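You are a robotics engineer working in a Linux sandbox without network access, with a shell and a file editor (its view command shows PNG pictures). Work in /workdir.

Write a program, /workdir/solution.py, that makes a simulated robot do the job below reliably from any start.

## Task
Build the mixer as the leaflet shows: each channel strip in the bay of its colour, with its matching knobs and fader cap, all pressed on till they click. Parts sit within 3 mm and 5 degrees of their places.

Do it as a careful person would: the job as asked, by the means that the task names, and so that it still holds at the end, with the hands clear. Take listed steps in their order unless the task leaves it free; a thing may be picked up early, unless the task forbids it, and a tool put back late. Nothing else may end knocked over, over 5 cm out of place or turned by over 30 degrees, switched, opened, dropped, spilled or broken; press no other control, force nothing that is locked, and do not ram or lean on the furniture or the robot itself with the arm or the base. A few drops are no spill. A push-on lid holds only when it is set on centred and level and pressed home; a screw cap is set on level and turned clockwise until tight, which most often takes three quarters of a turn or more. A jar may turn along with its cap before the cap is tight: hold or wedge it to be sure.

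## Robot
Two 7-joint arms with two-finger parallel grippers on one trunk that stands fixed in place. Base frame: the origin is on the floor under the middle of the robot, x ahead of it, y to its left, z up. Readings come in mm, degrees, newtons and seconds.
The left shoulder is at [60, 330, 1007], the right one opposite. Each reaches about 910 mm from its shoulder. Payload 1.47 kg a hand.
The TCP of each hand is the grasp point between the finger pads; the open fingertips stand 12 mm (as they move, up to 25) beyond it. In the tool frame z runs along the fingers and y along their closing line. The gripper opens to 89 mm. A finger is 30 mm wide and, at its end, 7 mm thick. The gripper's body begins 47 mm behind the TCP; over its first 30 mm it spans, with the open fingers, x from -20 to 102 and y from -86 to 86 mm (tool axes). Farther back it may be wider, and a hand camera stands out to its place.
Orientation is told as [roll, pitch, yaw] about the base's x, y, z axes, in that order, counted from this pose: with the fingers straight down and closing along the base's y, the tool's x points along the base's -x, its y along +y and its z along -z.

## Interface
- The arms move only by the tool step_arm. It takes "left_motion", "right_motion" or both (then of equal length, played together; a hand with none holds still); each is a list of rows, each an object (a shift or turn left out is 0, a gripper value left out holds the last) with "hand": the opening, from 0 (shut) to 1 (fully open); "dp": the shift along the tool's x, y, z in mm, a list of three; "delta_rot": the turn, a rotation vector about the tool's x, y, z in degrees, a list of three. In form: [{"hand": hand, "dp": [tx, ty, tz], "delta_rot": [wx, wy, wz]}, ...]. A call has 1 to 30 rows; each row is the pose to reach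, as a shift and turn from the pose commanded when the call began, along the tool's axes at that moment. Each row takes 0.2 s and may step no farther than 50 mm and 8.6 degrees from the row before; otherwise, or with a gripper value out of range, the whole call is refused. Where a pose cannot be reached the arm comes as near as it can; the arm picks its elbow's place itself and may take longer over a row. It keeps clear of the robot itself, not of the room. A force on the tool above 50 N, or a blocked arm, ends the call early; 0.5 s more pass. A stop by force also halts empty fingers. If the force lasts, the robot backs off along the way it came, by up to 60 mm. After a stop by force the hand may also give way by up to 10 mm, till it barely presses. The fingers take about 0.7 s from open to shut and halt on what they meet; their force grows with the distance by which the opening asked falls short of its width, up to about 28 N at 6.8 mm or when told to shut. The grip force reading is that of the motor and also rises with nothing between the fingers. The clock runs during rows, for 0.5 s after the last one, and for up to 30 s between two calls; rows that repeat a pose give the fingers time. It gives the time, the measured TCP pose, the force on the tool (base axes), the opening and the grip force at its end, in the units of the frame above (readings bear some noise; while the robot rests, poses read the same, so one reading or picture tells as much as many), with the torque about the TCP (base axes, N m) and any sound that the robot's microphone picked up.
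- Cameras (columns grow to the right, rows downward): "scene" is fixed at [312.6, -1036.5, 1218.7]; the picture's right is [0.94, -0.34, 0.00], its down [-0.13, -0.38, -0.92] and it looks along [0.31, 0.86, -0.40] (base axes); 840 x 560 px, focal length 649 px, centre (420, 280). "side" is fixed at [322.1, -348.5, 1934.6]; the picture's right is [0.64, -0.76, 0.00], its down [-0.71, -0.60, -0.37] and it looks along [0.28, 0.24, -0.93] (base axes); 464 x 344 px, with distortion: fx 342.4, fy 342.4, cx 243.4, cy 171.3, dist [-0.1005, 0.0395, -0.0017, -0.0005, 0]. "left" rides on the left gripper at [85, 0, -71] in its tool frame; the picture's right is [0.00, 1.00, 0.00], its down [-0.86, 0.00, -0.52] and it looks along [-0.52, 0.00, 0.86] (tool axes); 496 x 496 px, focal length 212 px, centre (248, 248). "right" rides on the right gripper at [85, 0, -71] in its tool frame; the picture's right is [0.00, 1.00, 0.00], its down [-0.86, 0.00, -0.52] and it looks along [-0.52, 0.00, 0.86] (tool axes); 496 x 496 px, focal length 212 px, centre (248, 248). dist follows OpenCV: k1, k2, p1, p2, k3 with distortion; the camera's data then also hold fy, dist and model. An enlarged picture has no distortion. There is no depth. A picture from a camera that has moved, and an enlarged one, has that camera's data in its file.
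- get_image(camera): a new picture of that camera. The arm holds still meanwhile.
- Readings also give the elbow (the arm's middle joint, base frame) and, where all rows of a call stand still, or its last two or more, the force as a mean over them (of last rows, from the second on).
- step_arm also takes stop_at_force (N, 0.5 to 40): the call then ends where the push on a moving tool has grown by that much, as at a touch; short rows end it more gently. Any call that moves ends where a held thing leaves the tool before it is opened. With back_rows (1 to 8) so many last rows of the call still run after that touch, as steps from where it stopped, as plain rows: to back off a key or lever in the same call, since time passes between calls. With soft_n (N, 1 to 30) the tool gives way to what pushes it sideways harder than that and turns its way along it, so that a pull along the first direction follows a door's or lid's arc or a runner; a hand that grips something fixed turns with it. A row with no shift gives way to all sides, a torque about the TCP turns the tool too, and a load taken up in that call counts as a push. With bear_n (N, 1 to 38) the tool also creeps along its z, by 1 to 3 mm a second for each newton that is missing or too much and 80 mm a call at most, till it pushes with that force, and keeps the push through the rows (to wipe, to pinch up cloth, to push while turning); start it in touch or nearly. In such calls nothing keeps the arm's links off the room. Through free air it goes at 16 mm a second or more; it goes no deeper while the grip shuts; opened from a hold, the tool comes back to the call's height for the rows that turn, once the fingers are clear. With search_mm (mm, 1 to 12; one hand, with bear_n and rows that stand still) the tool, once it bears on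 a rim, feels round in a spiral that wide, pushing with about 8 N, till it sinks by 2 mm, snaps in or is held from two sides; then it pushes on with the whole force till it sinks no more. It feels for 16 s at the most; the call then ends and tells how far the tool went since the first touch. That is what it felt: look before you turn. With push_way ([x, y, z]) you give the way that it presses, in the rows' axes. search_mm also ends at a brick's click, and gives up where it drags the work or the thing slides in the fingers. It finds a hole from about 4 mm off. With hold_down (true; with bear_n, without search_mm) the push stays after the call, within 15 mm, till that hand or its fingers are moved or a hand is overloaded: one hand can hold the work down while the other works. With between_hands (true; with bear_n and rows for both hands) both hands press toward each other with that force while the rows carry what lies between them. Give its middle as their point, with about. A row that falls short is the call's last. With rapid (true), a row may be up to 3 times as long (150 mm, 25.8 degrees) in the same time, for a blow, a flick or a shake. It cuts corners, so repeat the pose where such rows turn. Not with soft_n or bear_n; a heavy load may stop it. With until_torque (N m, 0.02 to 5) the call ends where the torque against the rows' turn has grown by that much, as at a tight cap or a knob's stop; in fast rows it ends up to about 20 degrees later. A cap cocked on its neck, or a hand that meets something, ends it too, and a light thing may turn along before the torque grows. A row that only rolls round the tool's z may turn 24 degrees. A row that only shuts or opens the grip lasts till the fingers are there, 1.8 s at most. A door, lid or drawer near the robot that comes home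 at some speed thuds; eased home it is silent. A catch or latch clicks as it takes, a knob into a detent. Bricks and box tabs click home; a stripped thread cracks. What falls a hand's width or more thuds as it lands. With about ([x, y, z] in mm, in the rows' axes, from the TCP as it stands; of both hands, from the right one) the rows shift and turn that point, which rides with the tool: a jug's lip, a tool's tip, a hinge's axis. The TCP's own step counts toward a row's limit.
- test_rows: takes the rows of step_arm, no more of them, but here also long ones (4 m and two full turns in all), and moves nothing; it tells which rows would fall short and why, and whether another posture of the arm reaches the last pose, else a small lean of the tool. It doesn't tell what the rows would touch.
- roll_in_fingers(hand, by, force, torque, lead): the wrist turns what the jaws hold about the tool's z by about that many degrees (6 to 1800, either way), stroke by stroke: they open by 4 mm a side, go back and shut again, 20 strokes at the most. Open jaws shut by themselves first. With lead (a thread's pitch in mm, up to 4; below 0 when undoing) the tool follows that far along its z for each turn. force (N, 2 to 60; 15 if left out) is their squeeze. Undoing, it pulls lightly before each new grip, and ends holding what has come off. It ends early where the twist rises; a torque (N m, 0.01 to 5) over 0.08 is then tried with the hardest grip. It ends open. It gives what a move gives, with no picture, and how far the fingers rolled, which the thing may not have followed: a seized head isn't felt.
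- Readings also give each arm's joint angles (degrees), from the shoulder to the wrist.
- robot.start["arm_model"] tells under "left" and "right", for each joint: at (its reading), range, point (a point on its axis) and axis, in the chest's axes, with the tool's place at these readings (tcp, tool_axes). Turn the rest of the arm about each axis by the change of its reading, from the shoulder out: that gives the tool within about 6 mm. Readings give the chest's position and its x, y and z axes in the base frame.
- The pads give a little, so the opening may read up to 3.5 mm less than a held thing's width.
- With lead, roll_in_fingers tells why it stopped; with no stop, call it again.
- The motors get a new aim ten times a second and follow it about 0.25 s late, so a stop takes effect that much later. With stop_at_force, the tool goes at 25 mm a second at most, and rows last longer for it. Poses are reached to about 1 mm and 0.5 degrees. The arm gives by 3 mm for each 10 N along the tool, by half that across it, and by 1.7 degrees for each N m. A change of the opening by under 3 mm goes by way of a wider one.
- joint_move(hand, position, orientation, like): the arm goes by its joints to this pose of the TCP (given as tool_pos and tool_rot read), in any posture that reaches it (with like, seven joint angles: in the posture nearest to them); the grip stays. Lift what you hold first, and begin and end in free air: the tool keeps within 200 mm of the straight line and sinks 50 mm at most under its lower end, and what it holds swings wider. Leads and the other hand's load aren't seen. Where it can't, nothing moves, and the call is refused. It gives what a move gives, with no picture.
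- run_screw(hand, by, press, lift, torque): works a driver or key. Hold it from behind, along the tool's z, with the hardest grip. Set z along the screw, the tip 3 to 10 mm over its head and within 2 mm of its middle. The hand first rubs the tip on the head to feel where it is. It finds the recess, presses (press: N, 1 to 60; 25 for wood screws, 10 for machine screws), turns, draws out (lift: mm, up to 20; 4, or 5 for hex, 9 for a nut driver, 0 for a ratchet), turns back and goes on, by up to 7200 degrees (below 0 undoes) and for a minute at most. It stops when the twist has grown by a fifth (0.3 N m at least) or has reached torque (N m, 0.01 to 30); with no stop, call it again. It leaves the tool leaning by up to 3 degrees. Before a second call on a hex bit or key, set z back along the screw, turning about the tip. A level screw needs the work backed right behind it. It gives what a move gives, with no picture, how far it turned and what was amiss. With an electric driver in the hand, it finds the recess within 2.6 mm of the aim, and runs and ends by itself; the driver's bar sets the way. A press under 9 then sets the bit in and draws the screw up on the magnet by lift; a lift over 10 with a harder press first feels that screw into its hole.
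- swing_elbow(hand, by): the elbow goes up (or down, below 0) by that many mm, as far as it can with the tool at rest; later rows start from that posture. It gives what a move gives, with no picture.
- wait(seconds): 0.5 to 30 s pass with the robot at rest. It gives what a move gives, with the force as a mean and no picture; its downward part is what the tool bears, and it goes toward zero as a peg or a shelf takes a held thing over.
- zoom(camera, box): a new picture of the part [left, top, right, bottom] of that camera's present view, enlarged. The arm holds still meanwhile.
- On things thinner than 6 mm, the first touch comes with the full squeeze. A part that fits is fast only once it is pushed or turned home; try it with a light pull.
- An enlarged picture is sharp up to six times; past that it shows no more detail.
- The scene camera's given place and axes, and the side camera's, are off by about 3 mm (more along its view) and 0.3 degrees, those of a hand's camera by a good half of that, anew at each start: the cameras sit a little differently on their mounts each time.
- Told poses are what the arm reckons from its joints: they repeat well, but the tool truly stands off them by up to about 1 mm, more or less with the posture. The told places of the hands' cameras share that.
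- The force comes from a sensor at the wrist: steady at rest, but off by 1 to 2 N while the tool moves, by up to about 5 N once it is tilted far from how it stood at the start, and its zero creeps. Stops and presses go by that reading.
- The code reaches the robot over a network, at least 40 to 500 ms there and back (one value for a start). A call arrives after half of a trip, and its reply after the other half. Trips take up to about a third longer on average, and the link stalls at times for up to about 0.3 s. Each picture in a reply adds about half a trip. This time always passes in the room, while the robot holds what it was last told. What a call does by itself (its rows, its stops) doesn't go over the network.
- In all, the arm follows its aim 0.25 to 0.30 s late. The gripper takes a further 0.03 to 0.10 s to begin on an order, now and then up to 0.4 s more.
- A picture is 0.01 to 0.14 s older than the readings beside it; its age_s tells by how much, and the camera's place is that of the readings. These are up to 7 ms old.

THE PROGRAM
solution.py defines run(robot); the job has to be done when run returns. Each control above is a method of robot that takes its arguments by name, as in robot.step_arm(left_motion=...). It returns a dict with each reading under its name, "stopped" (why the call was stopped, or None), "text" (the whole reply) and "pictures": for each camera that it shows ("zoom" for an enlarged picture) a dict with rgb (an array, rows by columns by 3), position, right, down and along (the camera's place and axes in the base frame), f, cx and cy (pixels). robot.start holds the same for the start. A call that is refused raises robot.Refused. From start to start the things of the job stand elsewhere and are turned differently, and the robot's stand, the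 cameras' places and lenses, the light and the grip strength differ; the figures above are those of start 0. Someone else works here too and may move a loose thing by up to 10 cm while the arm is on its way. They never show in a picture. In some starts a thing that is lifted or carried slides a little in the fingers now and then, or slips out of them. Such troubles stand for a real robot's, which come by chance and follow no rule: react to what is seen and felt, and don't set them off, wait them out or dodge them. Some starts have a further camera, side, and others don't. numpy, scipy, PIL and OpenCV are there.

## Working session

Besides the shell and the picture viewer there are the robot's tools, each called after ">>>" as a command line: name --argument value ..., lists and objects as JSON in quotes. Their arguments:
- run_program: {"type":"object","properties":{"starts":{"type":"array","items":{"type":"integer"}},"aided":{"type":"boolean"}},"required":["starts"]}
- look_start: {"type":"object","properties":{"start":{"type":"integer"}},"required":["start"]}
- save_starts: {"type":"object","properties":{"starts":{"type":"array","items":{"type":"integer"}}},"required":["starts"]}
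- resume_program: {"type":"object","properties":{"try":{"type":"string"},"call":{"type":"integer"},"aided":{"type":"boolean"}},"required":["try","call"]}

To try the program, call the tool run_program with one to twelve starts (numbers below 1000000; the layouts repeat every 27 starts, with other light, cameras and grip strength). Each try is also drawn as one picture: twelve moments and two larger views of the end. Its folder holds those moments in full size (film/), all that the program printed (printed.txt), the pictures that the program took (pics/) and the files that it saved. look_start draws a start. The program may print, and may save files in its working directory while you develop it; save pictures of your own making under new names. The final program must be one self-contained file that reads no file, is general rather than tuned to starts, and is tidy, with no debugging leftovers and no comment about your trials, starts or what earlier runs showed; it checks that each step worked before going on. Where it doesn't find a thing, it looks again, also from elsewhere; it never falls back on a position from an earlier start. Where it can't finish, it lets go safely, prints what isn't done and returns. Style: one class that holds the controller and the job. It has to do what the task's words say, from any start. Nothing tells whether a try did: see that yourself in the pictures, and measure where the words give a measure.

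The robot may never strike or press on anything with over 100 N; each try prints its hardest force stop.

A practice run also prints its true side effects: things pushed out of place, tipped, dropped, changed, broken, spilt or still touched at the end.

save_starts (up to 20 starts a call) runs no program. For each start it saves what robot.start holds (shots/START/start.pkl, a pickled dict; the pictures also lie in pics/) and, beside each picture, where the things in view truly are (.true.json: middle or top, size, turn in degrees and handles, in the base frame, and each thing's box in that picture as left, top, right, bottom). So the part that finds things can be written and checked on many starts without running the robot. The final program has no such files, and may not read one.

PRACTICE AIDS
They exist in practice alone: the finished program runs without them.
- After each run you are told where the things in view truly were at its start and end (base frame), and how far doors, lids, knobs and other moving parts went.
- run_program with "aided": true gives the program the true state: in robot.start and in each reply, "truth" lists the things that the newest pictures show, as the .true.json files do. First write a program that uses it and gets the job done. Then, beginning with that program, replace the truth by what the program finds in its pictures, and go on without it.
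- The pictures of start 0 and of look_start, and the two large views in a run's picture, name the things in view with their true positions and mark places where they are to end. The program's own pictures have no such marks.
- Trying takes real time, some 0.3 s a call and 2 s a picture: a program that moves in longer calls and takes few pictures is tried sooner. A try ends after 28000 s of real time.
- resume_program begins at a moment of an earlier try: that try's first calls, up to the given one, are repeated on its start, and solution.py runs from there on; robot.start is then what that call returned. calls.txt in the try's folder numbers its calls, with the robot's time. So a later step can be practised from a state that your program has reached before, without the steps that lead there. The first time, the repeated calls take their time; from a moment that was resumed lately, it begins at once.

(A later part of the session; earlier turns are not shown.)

```bash
cd /workdir; cat src/50_plan.py; sed -n 1,230p src/80_builder.py
```

```text
# ---------------------------------------------------------------- planning

def resting_axes(kind, frame):
    """Axes, in a part's own frame, with z toward the side that is up and, if it lies, x toward its foot."""
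    up = frame[2, :3]
    if kind == 'knob' and abs(up[2]) < 0.71:
        top = unit(up * [1, 1, 0])
    else:
        top = np.sign(up) * np.eye(3)[np.abs(up).argmax()]
    ahead = [0, 1, 0] if top[2] else [0, 0, -1]
    return np.column_stack([ahead, np.cross(top, ahead), top])


def make_grip(axes, corner, tilt, width, play, cost, swing=0):
    """A grip, in the part's frame, with the pads' lowest corner at corner; swing is how far it tips the part."""
    tool = axes @ aim(0, tilt)
    place = corner - tool @ [-np.copysign(16, tilt), 0, fingertip(width)]
    return Record(tool=pose(place, tool), width=width, opening=round(width + play), cost=cost, swing=swing)


def plain_grips(kind, rest):
    """Grips from above on a part that rests so."""
    middle, half = BODIES[kind]
    grips = []
    for heading in range(0, 360, 15 if kind == 'knob' and rest[2, 2] else 90):
        axes = rest @ yawed(heading)
        _, across, up = np.sqrt(axes.T ** 2 @ np.square(half))
        round_sides = kind == 'knob' and abs(axes[2, 0]) > 0.5
        for tilt, lift, play in itertools.product((-30, -15, 0, 15, 30, 38, 45, 52, 60), (0, 3, 6), (12, 6)):
            if 2 * across < FULL_OPENING - 12 and not (round_sides and lift):
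                back = np.copysign(1, tilt) * np.interp(abs(tilt), [0, 15, 30, 45, 60], [16, 9, 3.5, 0, -3.5])
                corner = middle + axes @ [-back, 0, max(-up, up - 17) + 3.5 + lift]
                cost = abs(tilt - 30) / 40 + (tilt < 0) + (tilt > 45)
                cost += (2.5 * lift / min(up, 8.5)) ** 2 + 3 * (play < 12)
                grips.append(make_grip(axes, corner, tilt, 2 * across, play, cost))
    return grips


def tipping_grips(kind, rest):
    """Grips from the top's side with which a lying part is swung up until it falls on its foot.

    A strip is taken by its fader lever and front shaft for that."""
    if kind == 'strip':
        return [make_grip(rest, [-10, 0, 0] + rest @ [-47, 0, -19.7], 38, 68, 12, 0, 75)] if rest[1, 2] else []
    _, across, up = np.sqrt(rest.T ** 2 @ np.square(BODIES[kind][1]))
    return [make_grip(rest, rest @ [-1, 0, 3.5 - up], 55, 2 * across, 12, 0, 70)]


def ramp(value, easy, limit):
    excess = np.clip((value - easy) / (limit - easy), 0, None)
    return 1.5 * excess ** 2 + BARRED * (excess > 1)


def reach_cost(arm, tools):
    """Cost of tool poses for an arm: its stretch, a twisted wrist, reaching across the body, and past failures."""
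    cost = 0
    for rise in (0, 90):
        way = tools[:, :3, 3] + [0, 0, rise] - WRIST_BACK * tools[:, :3, 2] - arm.points[0]
        along = np.sum(way * tools[:, :3, 2], 1)
        across = np.linalg.norm(np.cross(way, tools[:, :3, 2]), axis=1) - WRIST_ASIDE
        cost = np.maximum(cost, ramp(np.hypot(along, across), 580, WRIST_REACH))
    for failed in arm.failed:
        near = np.linalg.norm(tools[:, :3, 3] - failed[:3, 3], axis=1) < 25
        cost = cost + near * np.interp(np.sum(tools[:, :3, :3] * failed[:3, :3], (1, 2)), [2.5, 2.95], [0, 4])
    crossing = np.maximum(-arm.side * tools[:, 1, 3], -arm.side * (way[:, 1] + arm.points[0][1]))
    return cost + ramp(np.abs(wrap(heading_of(tools) - bearing(way))), 80, 140) + ramp(crossing, 60, 260)


def widened(heights):
    """A height map in layers: what is surely solid, then the map with ever wider margins."""
    return np.dstack([0.75 * cv2.erode(heights, disc(4 / CELL)),
                      *(cv2.dilate(heights, disc(margin / CELL)) for margin in (0, 4, 10))])


def clearance(layers, tools, points):
    """How high points of the tool stay over each layer, for each of the tool poses."""
    points = apply_each(tools, points)
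    return np.min(points[..., 2:] - layers[cell_of(points)], 1)


def grip_costs(arms, layers, grips, poses):
    """Costs of holding a part at poses, by grip, arm and pose."""
    table = np.zeros((len(grips), len(arms), len(poses)))
    for costs, grip in zip(table, grips):
        tools = poses @ grip.tool
        costs += [reach_cost(arm, tools) for arm in arms]
        near = costs.min(0) < 3 * BARRED
        gaps = clearance(layers, tools[near], gripper_points(grip.opening))
        costs[:, near] += np.clip((2 - gaps) / 2, 0, 1) @ [BARRED, 8, 4, 0.8] + np.clip(-gaps[:, 1], 0, 20) / 5
    return table


def free_spots(heights, kind, area, random):
    """Level places within an area, on the desk or a tray, with room for a part that lies along their y."""
    half = (27, 86) if kind == 'strip' else (26, 26)
    footprint = box_points((-half[0], -half[1], 0), (half[0], half[1], 0), 6)
    spots = np.tile(np.eye(4), (20000, 1, 1))
    spots[:, :2, 3] = random.uniform(*area, (len(spots), 2))
    spots[:, :3, :3] = turn(np.outer(random.uniform(0, 360, len(spots)), [0, 0, 1]))
    points = apply_each(spots, footprint)
    under = heights[cell_of(points)]
    spots[:, 2, 3] = under.max(1)
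    free = (np.ptp(under, axis=1) == 0) & (spots[:, 2, 3] <= TRAY) & (points[..., 0].min(1) > area[0][0])
    return spots[free][:200]


def set_down(kind, rest, grip, spots):
    """A part's poses at the spots: where it is let go, and where it then comes to rest."""
    poses = []
    for swing in (grip.swing, 90 * bool(grip.swing)):
        tipped = pose(axes=turn([0, swing, 0]) @ rest.T)
        poses.append(spots @ raised(tipped, -apply(tipped, solid_points(kind, 5))[:, 2].min()))
    return poses


def plan_move(part, seats, arms, layers, spots):
    """The cheapest next move of a part: into its seat, or to a spot from which that is easier; or None.

    seats are the poses that count as seated. The plan names the arm, the grip and the seat or spot."""
    def priced(grips, poses):
        return grip_costs(arms, layers, grips, poses) + np.array([grip.cost for grip in grips])[:, None, None]

    def best_few(grips, costs):
        order = np.argsort(costs.min((1, 2)))[:30]
        return [grips[k] for k in order], costs[order].min(2, keepdims=True)

    def cheapest(grips, costs, goals, into_seat):
        grip, arm, goal = np.unravel_index(costs.argmin(), costs.shape)
        return Record(part=part, rest=rest, grip=grips[grip], arm=arms[arm], goal=goals[goal],
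                      into_seat=into_seat, cost=costs.min())

    rest = resting_axes(part.kind, part.pose)
    upright = rest[2, 2] > 0
    plain, tipping = plain_grips(part.kind, rest), [] if upright else tipping_grips(part.kind, rest)
    mounting = plain if upright else plain_grips(part.kind, resting_axes(part.kind, pose()))
    seating = grip_costs(arms, layers, mounting, np.array([raised(seat, STRIP_DROP * (part.kind == 'strip'))
                                                           for seat in seats]))
    seating += np.array([5.0 * (part.kind == 'cap' and grip.width > 20) for grip in mounting])[:, None, None]
    plans = []
    if upright:
        plans.append(cheapest(plain, priced(plain, part.pose[None]) + seating, seats, True))
    if len(spots) and not (plans and plans[0].cost < REGRIP):
        mounting, seating = best_few(mounting, seating + np.array([grip.cost for grip in mounting])[:, None, None])
        for grips in filter(None, (plain, tipping)):
            grips, taking = best_few(grips, priced(grips, part.pose[None]))
            released, landed = set_down(part.kind, rest, grips[0], spots)
            costs = taking + grip_costs(arms, layers, grips, released)
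            if landed[0, 2, 2] > 0.5:
                after = (grip_costs(arms, layers, mounting, landed) + seating).min((0, 1))
            else:
                after = 2 * REGRIP + (0 if grips[0].swing or not tipping else priced(tipping, landed).min((0, 1)))
            after = np.minimum(after, BARRED / 2 + np.log1p(after))
            carry = np.linalg.norm(spots[:, :3, 3] - part.pose[:3, 3], axis=1) / 300
            plans.append(cheapest(grips, np.where(costs < BARRED, costs + after + carry + REGRIP, np.inf),
                                  spots, False))
    plans = [plan for plan in plans if plan.cost < (BARRED if plan.into_seat else np.inf)]
    return min(plans, key=lambda plan: plan.cost, default=None)


# ---------------------------------------------------------------- the robot's program

class MixerBuilder:
    """Moves the arms, finds the frame and the parts, and builds the mixer part by part.

    A step that does not work raises RuntimeError; the part is then looked at anew and tried again."""

    def __init__(self, robot):
        self.robot = robot
        self.readings = dict(robot.start)
        self.arms = [self.read_arm(hand) for hand in SIDES]
        self.random = np.random.default_rng(0)
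        self.clutter = np.full(MAP_SHAPE, 75, np.float32)
        self.frame, self.area = None, None
        self.seats, self.loose, self.tried = [], [], []
        self.snaps, self.pops = 0, 0
        self.troubles = (RuntimeError, robot.Refused)

    # ------------------------------------------------------------ controller

    def call(self, control, **arguments):
        reply = getattr(self.robot, control)(**arguments)
        self.readings.update(reply)
        self.snaps += len(re.findall(r'\bsnap\b', reply['text']))
        self.pops += len(re.findall(r'\bpop\b', reply['text']))
        return reply

    def clicks(self):
        """How many parts are fast: each snaps as it takes, and pops if it comes loose again."""
        return self.snaps - self.pops

    def late(self):
        return self.readings['t'] > TIME_LIMIT

    def read_arm(self, hand):
        """The model of an arm and of its camera, and its state."""
        start = self.robot.start
        told, picture = start['arm_model'][hand], start['pictures'][hand]
        chest = raised(pose(start['chest position'], np.array(start['chest axes']).T), -DESK)
        arm = Record(hand=hand, side=SIDES[hand], joints=np.array(told['at']), limits=np.array(told['range']),
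                     points=apply(chest, told['point']), axes=unit(np.array(told['axis'])) @ chest[:3, :3].T,
                     f=picture['f'], size=len(picture['rgb']), correction=pose(), desk=DESK,
                     parked=False, plan=None, held=None, failed=[])
        arm.tool = arm.commanded = self.measured(arm)
        arm.mount = np.linalg.inv(arm.tool) @ raised(lens_of(picture), -DESK)
        return arm

    def measured(self, arm):
        axes = Rotation.from_euler('xyz', self.readings[arm.hand + '_tool_rot'], degrees=True).as_matrix()
        return raised(pose(self.readings[arm.hand + '_tool_pos'], axes @ TOOL_DOWN), -arm.desk)

    def opening(self, arm):
        return self.readings[arm.hand + '_gripper_width']

    def load(self, arm):
        return -self.readings[arm.hand + '_wrist_force'][2]

    def set_opening(self, arm, opening):
        self.call('step_arm', **{arm.hand + '_motion': [{'hand': opening / FULL_OPENING}] * 2})

    def check_hold(self, arm):
        if arm.held is not None and abs(self.opening(arm) + 1 - arm.plan.grip.width) > 3.5:
            raise RuntimeError('the part is not in the fingers as it should be')

    def move(self, arm, goal, step=40, still=2, **options):
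        """Moves the tool straight to goal; returns whether it went all the way. Without options it has to."""
        step = max(step, apart(arm.commanded, goal)[0] / 27)
        path = np.linalg.inv(arm.commanded) @ (glide(arm, arm.commanded, goal, step) + [goal] * still)
        rows = [{'dp': row[:3, 3].tolist(), 'delta_rot': turn_of(row[:3, :3]).tolist()} for row in path]
        stopped = self.call('step_arm', **{arm.hand + '_motion': rows}, **options)['stopped']
        now = self.measured(arm)
        there = apart(now, goal)[0] < 4
        if stopped or not (there or options):
            arm.commanded = now
        else:
            arm.commanded = midway(now, goal) if there else goal
        self.check_hold(arm)
        if not options and (stopped or apart(now, goal)[0] > 15):
            raise RuntimeError(f'the {arm.hand} arm did not get there')
        return not stopped

    def lower(self, arm, goal, force, step=10):
        """Moves until the goal or a touch; returns how far the tool is left from the goal."""
        self.move(arm, goal, step, stop_at_force=force)
        return apart(self.measured(arm), goal)[0]

    def rise(self, arm, by):
        self.move(arm, raised(self.measured(arm), by), 12)

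    def lift(self, arm, way, load):
        """Lifts the held part; returns whether it came along with no more than a load. If not, it goes back."""
        start = self.measured(arm)
        for share in (0.2, 1) if covers(self.frame, start[:3, 3]) else (1,):
            if not self.move(arm, shifted(start, np.multiply(way, share)), 8, stop_at_force=5) or self.load(arm) > load:
                self.lower(arm, start, 8)
                return False
        return True

    def seated(self):
        return [Record(kind=seat.kind, colour=seat.colour, pose=self.frame.pose @ seat.offset)
                for seat in self.seats if seat.done]

    def layers(self, but=None, wary=False):
        """The map of all that a hand may run into, but for one part; if wary, with room for a strip that is lost."""
        things = [self.frame, *self.seated(), *self.loose] if self.frame else []
        if wary and any(self.missing(colour, True) for colour in COLOURS):
            things.append(Record(kind='frame', pose=raised(self.frame.pose, 45)))
        return widened(stamped(self.clutter, [thing for thing in things if thing is not but]))

    def travel(self, arm, goal):
        """Takes the tool up, over everything in the way, and down to goal."""
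        for other in self.arms:
            if other is not arm and not other.parked:
                self.park(other)
        self.fly(arm, goal)

    def park(self, arm):
        self.fly(arm, self.looking(arm, (520, 450 * arm.side, 370), 0))
        arm.parked = True

    def fly(self, arm, goal):
        arm.parked = False
        points, layers = gripper_points(round(self.opening(arm))), self.layers(arm.plan and arm.plan.part, wary=True)
        if arm.held is not None:
            points = np.vstack([points, apply(arm.held, solid_points(arm.plan.part.kind, 5))])

        def gaps(tools):
            return clearance(layers, tools, points)[:, -1]

        way = np.array([arm.commanded, *glide(arm, arm.commanded, goal, 20)])
        height = np.max(way[:, 2, 3] - gaps(way)) + 18
        if height > arm.commanded[2, 3] + 3:
            self.move(arm, raised(arm.commanded, height - arm.commanded[2, 3]), 25)
        descent = max(0, height - goal[2, 3])
        self.swing(arm, raised(goal, descent), gaps)
        if not descent:
            self.move(arm, goal)
        elif self.lower(arm, goal, 8) > 5:
            raise RuntimeError('something is in the way')

    def swing(self, arm, goal, gaps):
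        """Goes to goal by the joints, in an easy posture, on the first way that is clear and is accepted."""
        ends = postures(arm, goal)
        if not ends:
            raise RuntimeError(f'the place is out of the {arm.hand} arm\'s reach')
        for end, (stride, arch) in itertools.product(ends, ROUTES if arm.held is None else ROUTES[2:]):
            stages = route(arm, np.array(self.readings[arm.hand + '_joint angles']), end, stride, arch)
            tools = arm_chain(arm, np.linspace(stages[:-1], stages[1:], 25, axis=1).reshape(-1, 7))[0]
            astray = tools[:, :3, 3] - np.linspace(*tools[[0, -1], :3, 3], len(tools))
            if gaps(tools).min() > 6 and np.linalg.norm(astray, axis=1).max() < 120:
                goals = [*arm_chain(arm, stages)[0][1:-1], goal]
                if all(self.pose_arm(arm, *stage) for stage in zip(goals, stages[1:])):
                    return
        self.move(arm, goal)

    def pose_arm(self, arm, goal, joints):
        """One move by the joints; returns whether the robot accepted it."""
        angles = Rotation.from_matrix(goal[:3, :3] @ TOOL_DOWN).as_euler('xyz', degrees=True)
        try:
            stopped = self.call('joint_move', hand=arm.hand, position=raised(goal, arm.desk)[:3, 3].tolist(),
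                                orientation=angles.tolist(), like=joints.tolist())['stopped']
        except self.robot.Refused:
            return False
        arm.commanded = self.measured(arm) if stopped else goal
        self.check_hold(arm)
        if stopped:
            raise RuntimeError(f'the {arm.hand} arm did not get there ({stopped})')
        return True

    # ------------------------------------------------------------ looking

    @staticmethod
    def looking(arm, place, heading, tilt=LOOK_TILT):
        """The tool pose that puts the camera at a place."""
        axes = aim(heading, tilt)
        return pose(np.asarray(place) - axes @ arm.mount[:3, 3], axes)

    def look(self, arm, target=None, half=0):
        """A view from the hand's camera: whole, or enlarged to what lies within half of a target."""
        tool = self.measured(arm)
        if target is None:
            picture = self.call('get_image', camera=arm.hand)['pictures'][arm.hand]
        else:
            local = apply(np.linalg.inv(tool @ arm.mount), target)
            radius = int(np.clip(arm.f * half / local[2], arm.size / 12 + 1, arm.size / 2))
            middle = np.clip(arm.size / 2 + arm.f * local[:2] / local[2], radius, arm.size - radius).astype(int)
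            box = np.append(middle - radius, middle + radius).tolist()
            picture = self.call('zoom', camera=arm.hand, box=box)['pictures']['zoom']
        view = Record(rgb=picture['rgb'], f=picture['f'], centre=np.array([picture['cx'], picture['cy']]) - 0.5,
                      tool=tool, lens=raised(lens_of(picture) @ arm.correction, -arm.desk), opening=self.opening(arm))
        view.free = unblocked(view)
        return view

    def look_from(self, arm, place, heading, tilt=LOOK_TILT, target=None, half=0):
        """Takes the camera to a place, at a tilt that the arm can reach there, and looks."""
        tools = [self.looking(arm, place, heading, tilt + more) for more in (0, -15, 15, -30, 28)]
        self.travel(arm, next((tool for tool in tools if postures(arm, tool)), tools[0]))
        return self.look(arm, target, half)

    def look_around(self, place, offsets, half=0):
        """Views of a place from offsets: along the arm's way there, across it, and up."""
        arm = max(self.arms, key=lambda arm: arm.side * place[1] - 240 * arm.parked)
        out = bearing(place - arm.points[0])
        return [self.look_from(arm, place + yawed(out) @ offset, out, LOOK_TILT, place if half else None, half)
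                for offset in offsets]

    def sweep(self, arm, scatter=0):
        """Views of the arm's side of the desk, from places that are off the usual ones by up to scatter."""
        return [self.look_from(arm, place + self.random.uniform(-scatter, scatter, 3) * [1, 1, 0], heading, tilt)
                for place, heading, tilt in SURVEY[arm.hand]]

    def survey(self):
        """Views of the whole desk, which also calibrate the cameras and give the desk's height."""
        views = []
        for arm in self.arms[::-1]:
            own = self.sweep(arm)
            arm.correction, level = calibrate(own)
            arm.desk, arm.commanded = arm.desk + level, raised(arm.commanded, -level)
            for view in own:
                view.tool, view.lens = raised(view.tool, -level), raised(view.lens @ arm.correction, -level)
            views += own
        return views

    def empty_bays(self):
        return [not any(seat.done and seat.offset[1, 3] == side for seat in self.seats) for side in BAYS]

    def locate_frame(self, views, arms):
        """Finds the frame in the views, or else in new ones; returns the views."""
```

```bash
cd /workdir; sed -n 231,610p src/80_builder.py
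```

```text
        for arm in [*arms * 2, None]:
            found = views and find_frame(views, self.empty_bays())
            if found:
                self.frame = Record(kind='frame', pose=found.pose)
                return views
            if arm:
                views = views + self.sweep(arm, 50)
        raise RuntimeError('the frame is not to be seen')

    def contrast(self, colour, place):
        """The colour that sets a part off at a place: none, if it lies on the strip of its own colour."""
        own = [thing for thing in self.seated() if (thing.kind, thing.colour) == ('strip', colour)]
        return None if any(covers(thing, place, 6) for thing in own) else colour

    def inspect(self, colour, near, strip):
        """Takes note of the loose part of a colour that two close views show near a pose, if there is one."""
        height, half, measure = (265, 110, measure_strip) if strip else (225, 45, measure_small)
        views = self.look_around(near[:3, 3], [(-70, -100, height), (-70, 100, height)], half)
        found = measure(views, self.contrast(colour, near[:3, 3]), near, [(self.frame.pose, SOLIDS['frame'])])
        inside = apply(found.pose, box_corners((-3, -3, -3), (3, 3, 3)) + [0, 0, 17 * strip])
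        known = self.loose + [thing for thing in self.seated() if thing.kind != 'strip']
        if (found.quality > (0.52 if strip else 0.6) and found.score > 6
                and colour_share(views, colour, inside) > (0.3 if colour in HUES else 0.15)
                and not any(covers(thing, found.pose[:3, 3]) for thing in known)):
            self.loose.append(Record(kind=found.kind, colour=colour, pose=found.pose, sure=True))

    def missing(self, colour, strip):
        """Whether a colour's strip, or else one of its small parts, is still to be found."""
        wanted, known = (sum(thing.colour == colour and (thing.kind == 'strip') == strip for thing in things)
                         for things in ([seat for seat in self.seats if not seat.done], self.loose))
        return wanted > known

    def patches(self, views, colour, strip):
        """Patches on the desk and on the mixer that may be parts not yet known: new and clear ones first."""
        height, *sizes = (38, (25, 65), (115, 190)) if strip else (14, (7, 26), (9, 36))
        views = [without_parts(view, [part for part in self.loose if part.colour == colour]) for view in views]
        inward = np.linalg.inv(self.frame.pose)
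        found = [patch for patch in blobs(views, colour, height, *sizes) if not covers(self.frame, patch.place)
                 and -280 < apply(inward, patch.place)[0] < 170 and abs(patch.place[1]) < 720]
        if strip or self.seated():
            found += [patch for patch in blobs(views, colour, height + DECK - 12 * strip, *sizes)
                      if np.all(np.abs(apply(inward, patch.place)[:2]) < (85, 130))]
        return sorted(found, key=lambda patch: (sum(np.linalg.norm(patch.place - place) < 12 for place in self.tried),
                                                -patch.clarity))

    def gather(self, views, colour, strip):
        """Looks closely at patches of a colour in the views until its strip, or else its small parts, are known."""
        for patch in self.patches(views, colour, strip)[:5]:
            if self.missing(colour, strip) and not self.late():
                try:
                    self.inspect(colour, pose(patch.place - [0, 0, 14 * strip], yawed(patch.yaw)), strip)
                except self.troubles as trouble:
                    print(f'While looking for a {colour} part: {trouble}')
                self.tried.append(patch.place)

    def comb(self, kind, colour):
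        """Looks for a knob or cap that lies on the strip of its own colour."""
        for plate in [thing.pose for thing in self.seated() if (thing.kind, thing.colour) == ('strip', colour)]:
            views = self.look_around(apply(plate, (0, 0, 28)), [(-60, -90, 240), (-60, 90, 240)], 90)
            taken = [thing.pose[:3, 3] for thing in self.seated() if thing.kind != 'strip']
            self.inspect(colour, scan_plate(views, kind, plate, taken).pose, False)

    def review(self, part):
        """Measures a part anew where it is thought to be; if it is not there, looks for it round about."""
        place, strip = part.pose[:3, 3], part.kind == 'strip'
        self.loose = [other for other in self.loose if other is not part]
        self.inspect(part.colour, part.pose, strip)
        if self.missing(part.colour, strip):
            views = self.look_around(place * [1, 1, 0], [(-40, -130, 310), (-70, 0, 310), (-40, 130, 310)])
            self.gather(views, part.colour, strip)
        if self.missing(part.colour, strip) and covers(self.frame, place, 40):
            self.comb(part.kind, part.colour)

    def search(self, seat):
        """The loose parts that belong in a seat; where none is known, the desk is searched again."""
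        strip = seat.kind == 'strip'
        for part in [part for part in self.loose if not part.sure]:
            self.review(part)
        for arm in [*self.arms[::1 if strip else -1], None]:
            parts = [part for part in self.loose if (part.kind, part.colour) == (seat.kind, seat.colour)]
            if parts or not arm or self.late():
                return parts
            self.gather(self.sweep(arm, 50), seat.colour, strip)

    def take_stock(self):
        """Finds the frame, its seats, the parts, and what else stands on the desk."""
        views = self.locate_frame(self.survey(), self.arms)
        sides = dict(zip(read_labels(views, self.frame.pose), BAYS))
        self.seats = [Record(name=f'{colour} {name}', step=step, kind=kind, colour=colour,
                             offset=pose((x, sides[colour], z)), done=False)
                      for step, (name, kind, colours, x, z) in enumerate(LEAFLET) for colour in colours]
        walls = keep_out(self.frame.pose)
        self.clutter = np.maximum(self.clutter, walls)
        for arm in [None, *self.arms[::-1]]:
            unknown = [(colour, strip) for strip in (True, False) for colour in COLOURS if self.missing(colour, strip)]
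            latest = self.sweep(arm, 50) if arm and unknown else views
            for colour, strip in unknown:
                self.gather(latest, colour, strip)
        places = np.array([thing.pose[:2, 3] for thing in (self.frame, *self.loose)])
        self.area = places.min(0) + [10, 0], np.array([self.frame.pose[0, 3], places[:, 1].max()])
        self.clutter = np.maximum(map_clutter(views, [self.frame, *self.loose], self.area[0][0] - 25), walls)

    # ------------------------------------------------------------ handling

    def spots(self, part):
        return free_spots(self.layers(part)[..., 1], part.kind, self.area, self.random)

    def choose(self, seat, parts):
        """The cheapest move of one of the parts toward filling a seat, or None."""
        seated = self.frame.pose @ seat.offset
        seats = turned_all_round(seated, 180 if seat.kind == 'cap' else 360)
        plans = [plan_move(part, np.array(seats), self.arms, self.layers(part), self.spots(part)) for part in parts]
        return min(filter(None, plans), key=lambda plan: plan.cost, default=None)

    def pick_up(self, plan):
        """Hovers over the part, measures it once more, and takes it."""
        arm, part, grip = plan.arm, plan.part, plan.grip
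        part.sure = False
        self.set_opening(arm, grip.opening)
        self.travel(arm, raised(part.pose @ grip.tool, 35))
        view = self.look(arm, part.pose[:3, 3], 110 if part.kind == 'strip' else 30)
        found = fit(MODELS[part.kind], [view], scattered(part.pose, 3), [4, 4, 0.7, 1, 1, 1.5], 4,
                    self.contrast(part.colour, part.pose[:3, 3]), blockers=[(self.frame.pose, SOLIDS['frame'])])
        if found.quality < 0.45:
            raise RuntimeError('the part is no longer where it was')
        part.pose = found.pose
        tool, up = part.pose @ grip.tool, part.pose[:3, :3] @ plan.rest[:, 2]
        self.move(arm, shifted(tool, 24 * up))
        load = self.load(arm) + (4 if part.kind == 'strip' else 1 if covers(self.frame, tool[:3, 3]) else 3)
        if self.lower(arm, tool, 5, 6) > 4:
            raise RuntimeError('the fingers met something')
        self.set_opening(arm, 0)
        arm.plan, arm.held = plan, np.linalg.inv(self.measured(arm)) @ part.pose
        arm.held[1, 3] = np.linalg.inv(grip.tool)[1, 3]
        if not self.lift(arm, 20 * up, load):
            self.let_go(arm)
            raise RuntimeError('the part is stuck')

    def let_go(self, arm):
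        """Opens the fingers as far as they were before the grip, and takes them up."""
        opening, arm.plan, arm.held = arm.plan.grip.opening, None, None
        self.set_opening(arm, opening)
        self.rise(arm, 25)

    def put_down(self, arm, spot):
        """Sets the held part down at a spot."""
        part, grip = arm.plan.part, arm.plan.grip
        (released,), (landed,) = set_down(part.kind, arm.plan.rest, grip, spot[None])
        tool = released @ np.linalg.inv(arm.held)
        self.travel(arm, raised(tool, 12))
        if self.lower(arm, raised(tool, -3), 4, 3) > 11:
            self.clutter = stamped(self.clutter, [Record(kind=part.kind, pose=landed)])
            raise RuntimeError('the spot is not free')
        part.pose = landed
        self.let_go(arm)

    def barred(self, plan, tool):
        """Whether a tool pose is out of reach, or leaves the opened fingers no room."""
        grip = Record(tool=pose(), opening=plan.grip.opening)
        return grip_costs([plan.arm], self.layers(plan.part), [grip], tool[None]).min() > BARRED

    def sight(self, arm, seat, offset):
        """Measures the held part and the frame in one view from over the seat; returns the tool's pose in it."""
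        part, strip = arm.plan.part, seat.kind == 'strip'
        hover = shifted(offset, (0, 0, 58) if strip else (0, 42 * arm.side, 28))
        for again in (False, True):
            self.travel(arm, self.frame.pose @ hover @ np.linalg.inv(arm.held))
            view = self.look(arm, apply(self.frame.pose, hover[:3, 3] * [1, 1, 0] + [10, 0, 0]), 170 if strip else 85)
            expected = view.tool @ arm.held
            held = measure_held(view if strip else self.look(arm, expected[:3, 3], 24), part, expected)
            if held.quality < 0.45:
                raise RuntimeError('the part is not seen in the fingers')
            arm.held = np.linalg.inv(view.tool) @ held.pose
            blockers = [(held.pose, SOLIDS[part.kind])]
            frame = fit(frame_model(self.empty_bays()), [view], scattered(self.frame.pose, 3),
                        [4, 4, 2, 0.2, 0.2, 1], 3, blockers=blockers)
            if frame.quality > 0.4:
                self.frame.pose = frame.pose
                seated = frame.pose @ offset
                tool = seated @ np.linalg.inv(arm.held)
                if self.barred(arm.plan, raised(tool, STRIP_DROP * strip)):
                    raise RuntimeError('the part has shifted too far in the fingers')
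                self.move(arm, raised(tool, hover[2, 3] - offset[2, 3]), 20)
                return tool
            if not again:
                self.locate_frame([], [arm])
        raise RuntimeError('the frame is not seen under the hand')

    def press(self, arm, home, force):
        """Presses down toward a tool pose; returns how far above it the tool is left."""
        self.move(arm, raised(home, -force), 2, stop_at_force=force)
        return self.measured(arm)[2, 3] - home[2, 3]

    def drop_in(self, arm, tool):
        """Lets a strip down into its bay; returns whether it went in."""
        self.move(arm, raised(tool, 40))
        return any(self.lower(arm, raised(tool, STRIP_DROP), force, 4) < 4 for force in (4, 9))

    def put_on(self, arm, tool):
        """Presses a knob or cap onto its shaft, feeling for it if need be; returns whether it went on."""
        snaps, clicks = self.snaps, self.clicks()
        self.move(arm, raised(tool, 15), 8)
        self.move(arm, raised(tool, 14))
        feeling = {'search_mm': 3} if self.press(arm, tool, 7) > 4.5 else {'still': 8}
        if self.snaps == snaps:
            self.move(arm, arm.commanded, bear_n=12, push_way=(-arm.commanded[2, :3]).tolist(), **feeling)
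        return self.clicks() > clicks or self.measured(arm)[2, 3] - tool[2, 3] < 4.5

    def straighten(self, plan, tool, seated):
        """Looks at a knob that was let go on its shaft at a tool pose, and turns it till its pointer is to the rear."""
        for _ in range(3):
            view = self.look(plan.arm, seated[:3, 3], 24)
            found = fit(MODELS['knob'], [view], scattered(seated, 1.5), [2, 2, 2, 0.5, 0.5, 2], 2)
            error = bearing(pointed(view, found.pose, 180)[:3, 0] @ seated[:3, :3])
            goal = seated @ pose(axes=yawed(np.clip(-error, -25, 25))) @ np.linalg.inv(seated) @ tool
            if found.quality < 0.5 or abs(error) < 4.5 or self.barred(plan, goal):
                return
            if self.lower(plan.arm, tool, 5, 6) < 4:
                self.set_opening(plan.arm, 0)
                self.move(plan.arm, goal, until_torque=0.3)
                self.set_opening(plan.arm, plan.grip.opening)
                tool = self.measured(plan.arm)
            self.rise(plan.arm, 25)

    def pushing(self, seat, axes, ahead):
        """The tool pose whose fingertips rest on a seated part, some way ahead of its middle."""
        top = apply(self.frame.pose @ seat.offset, (0, 0, TOPS[seat.kind])) + ahead * yawed(heading_of(axes))[:, 0]
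        tips = [axes @ (x, 0, fingertip(PUSHES[seat.kind][0])) for x in (-16, 16)]
        return pose(top - min(tips, key=lambda tip: tip[2]), axes)

    def hand_over(self, seat):
        """An arm whose hand is over a seat, or is taken there; over a strip the fingers stand astride its middle."""
        for arm in self.arms:
            own = np.linalg.inv(self.frame.pose @ seat.offset) @ arm.commanded
            if np.all(np.abs(own[:3, 3]) < (110, 20, 110)) and (seat.kind != 'strip' or abs(own[1, 1]) > 0.995):
                return arm
        tools = [raised(self.pushing(seat, self.frame.pose[:3, :3] @ aim(0, tilt), 0), 45) for tilt in (30, 45)]
        costs = np.array([reach_cost(arm, np.array(tools)) + 2 * arm.parked for arm in self.arms])
        arm, tool = np.unravel_index(costs.argmin(), costs.shape)
        self.travel(self.arms[arm], tools[tool])
        return self.arms[arm]

    def push_home(self, seats, clicks):
        """Presses the parts in some seats with the fingertips, by turns and ever harder, until so many are fast."""
        for attempt, seat in itertools.product(range(3), seats):
            if self.clicks() < clicks:
                arm, (opening, pushes) = self.hand_over(seat), PUSHES[seat.kind]
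                ahead, force = pushes[attempt]
                home = self.pushing(seat, arm.commanded[:3, :3], ahead)
                self.set_opening(arm, opening)
                self.lower(arm, raised(home, 18), 8)
                self.press(arm, home, force)
                self.rise(arm, 30)

    def fasten(self, seat, part, snaps, clicks):
        """Makes a part that rests in its seat fast, and the strip under it too, if that has come loose since."""
        strip = [other for other in self.seats if other.done and (other.kind, other.colour) == ('strip', seat.colour)]
        part.sure = False
        self.push_home([seat, *strip], clicks + 1)
        if self.snaps == snaps:
            raise RuntimeError('the part does not click home')
        self.loose, seat.done = [other for other in self.loose if other is not part], True

    def mount(self, arm, seat):
        """Puts the held part in its seat."""
        plan, offset = arm.plan, np.linalg.inv(self.frame.pose) @ arm.plan.goal
        offset[:3, 3] = seat.offset[:3, 3]
        snaps, clicks, insert = self.snaps, self.clicks(), self.drop_in if seat.kind == 'strip' else self.put_on
        for _ in range(3):
            tool = self.sight(arm, seat, offset)
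            load = self.load(arm) + (2.5 if seat.kind == 'strip' else 1.2)
            if insert(arm, tool) or not self.lift(arm, (0, 0, 25), load):
                plan.part.pose = tool @ arm.held
                self.let_go(arm)
                if seat.kind == 'knob':
                    self.straighten(plan, tool, self.frame.pose @ offset)
                return self.fasten(seat, plan.part, snaps, clicks)
        raise RuntimeError('the part does not go into its seat')

    def set_aside(self, arm):
        """Puts the held part down at a free spot nearby."""
        part, grip = arm.plan.part, arm.plan.grip
        grip.width = self.opening(arm) + 1
        grip.opening = min(round(grip.width) + 12, FULL_OPENING)
        spots = self.spots(part)
        if not len(spots):
            raise RuntimeError('there is no free spot')
        costs = grip_costs([arm], self.layers(part), [grip], set_down(part.kind, arm.plan.rest, grip, spots)[0])[0, 0]
        costs += np.linalg.norm(spots[:, :3, 3] - arm.commanded[:3, 3], axis=1) / 100
        self.put_down(arm, spots[costs.argmin()])

    def release(self, arm):
        """Lets go of the part where the hand is: lowers it until it rests, unless it has slipped out."""
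        part = arm.plan.part
        part.pose = self.measured(arm) @ arm.held
        if self.opening(arm) > 4:
            self.lower(arm, raised(self.measured(arm), -part.pose[2, 3]), 4)
            part.pose = self.measured(arm) @ arm.held
        else:
            part.pose[2, 3] = BODIES[part.kind][1][2] + 4 + DECK * covers(self.frame, part.pose[:3, 3])
        self.let_go(arm)

    def recover(self, arm):
        """After a step that failed: frees the hand of what it still holds, and takes it clear."""
        for attempt in range(5):
            try:
                if arm.held is None:
                    return self.rise(arm, 25)
                return (self.set_aside if attempt < 3 and self.opening(arm) > 4 else self.release)(arm)
            except self.troubles as trouble:
                print(f'While getting the {arm.hand} hand clear: {trouble}')

    def advance(self, seat, plan):
        """Carries out a plan; a tool pose at which that fails is avoided from then on."""
        risky = plan.part.pose @ plan.grip.tool
        try:
            self.pick_up(plan)
            risky = plan.goal @ plan.grip.tool
            if plan.into_seat:
                self.mount(plan.arm, seat)
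            else:
                self.put_down(plan.arm, plan.goal)
        except self.troubles:
            plan.arm.failed.append(risky)
            raise

    def install(self, seat):
        """Takes a part to a seat, by way of other grips where need be."""
        pressed = False
        for _ in range(8):
            if seat.done or self.late():
                return
            try:
                parts = self.search(seat)
                resting = [part for part in parts if rests_in(part, self.frame.pose @ seat.offset)]
                if resting and not pressed:
                    pressed = True
                    self.fasten(seat, resting[0], self.snaps, self.clicks())
                elif plan := self.choose(seat, parts):
                    self.advance(seat, plan)
                else:
                    return
            except self.troubles as trouble:
                print(f'{seat.name}: {trouble}')
                for arm in self.arms:
                    if not arm.parked:
                        self.recover(arm)

    # ------------------------------------------------------------ the job

    def build(self):
        """Goes through the leaflet's steps; within a step, what did not work gets a second turn."""
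        self.take_stock()
        for step in range(len(LEAFLET)):
            for seat in [seat for seat in self.seats if seat.step == step] * 2:
                if seat.kind == 'strip' or not self.empty_bays()[BAYS.index(seat.offset[1, 3])]:
                    self.install(seat)
        if all(seat.done for seat in self.seats):
            self.push_home(self.seats[::-1], len(self.seats))

    def run(self):
        try:
            self.build()
        except self.troubles as trouble:
            print(f'Giving up: {trouble}')
        for arm in self.arms:
            try:
                self.park(arm)
            except self.troubles:
                self.recover(arm)
        left = [seat.name for seat in self.seats if not seat.done] if self.seats else ['the whole mixer']
        if not left and self.clicks() < len(self.seats):
            left = ['a part has come loose and does not click home again']
        print(f"Not done: {', '.join(left)}." if left else 'The mixer is built.')


def run(robot):
    MixerBuilder(robot).run()
```

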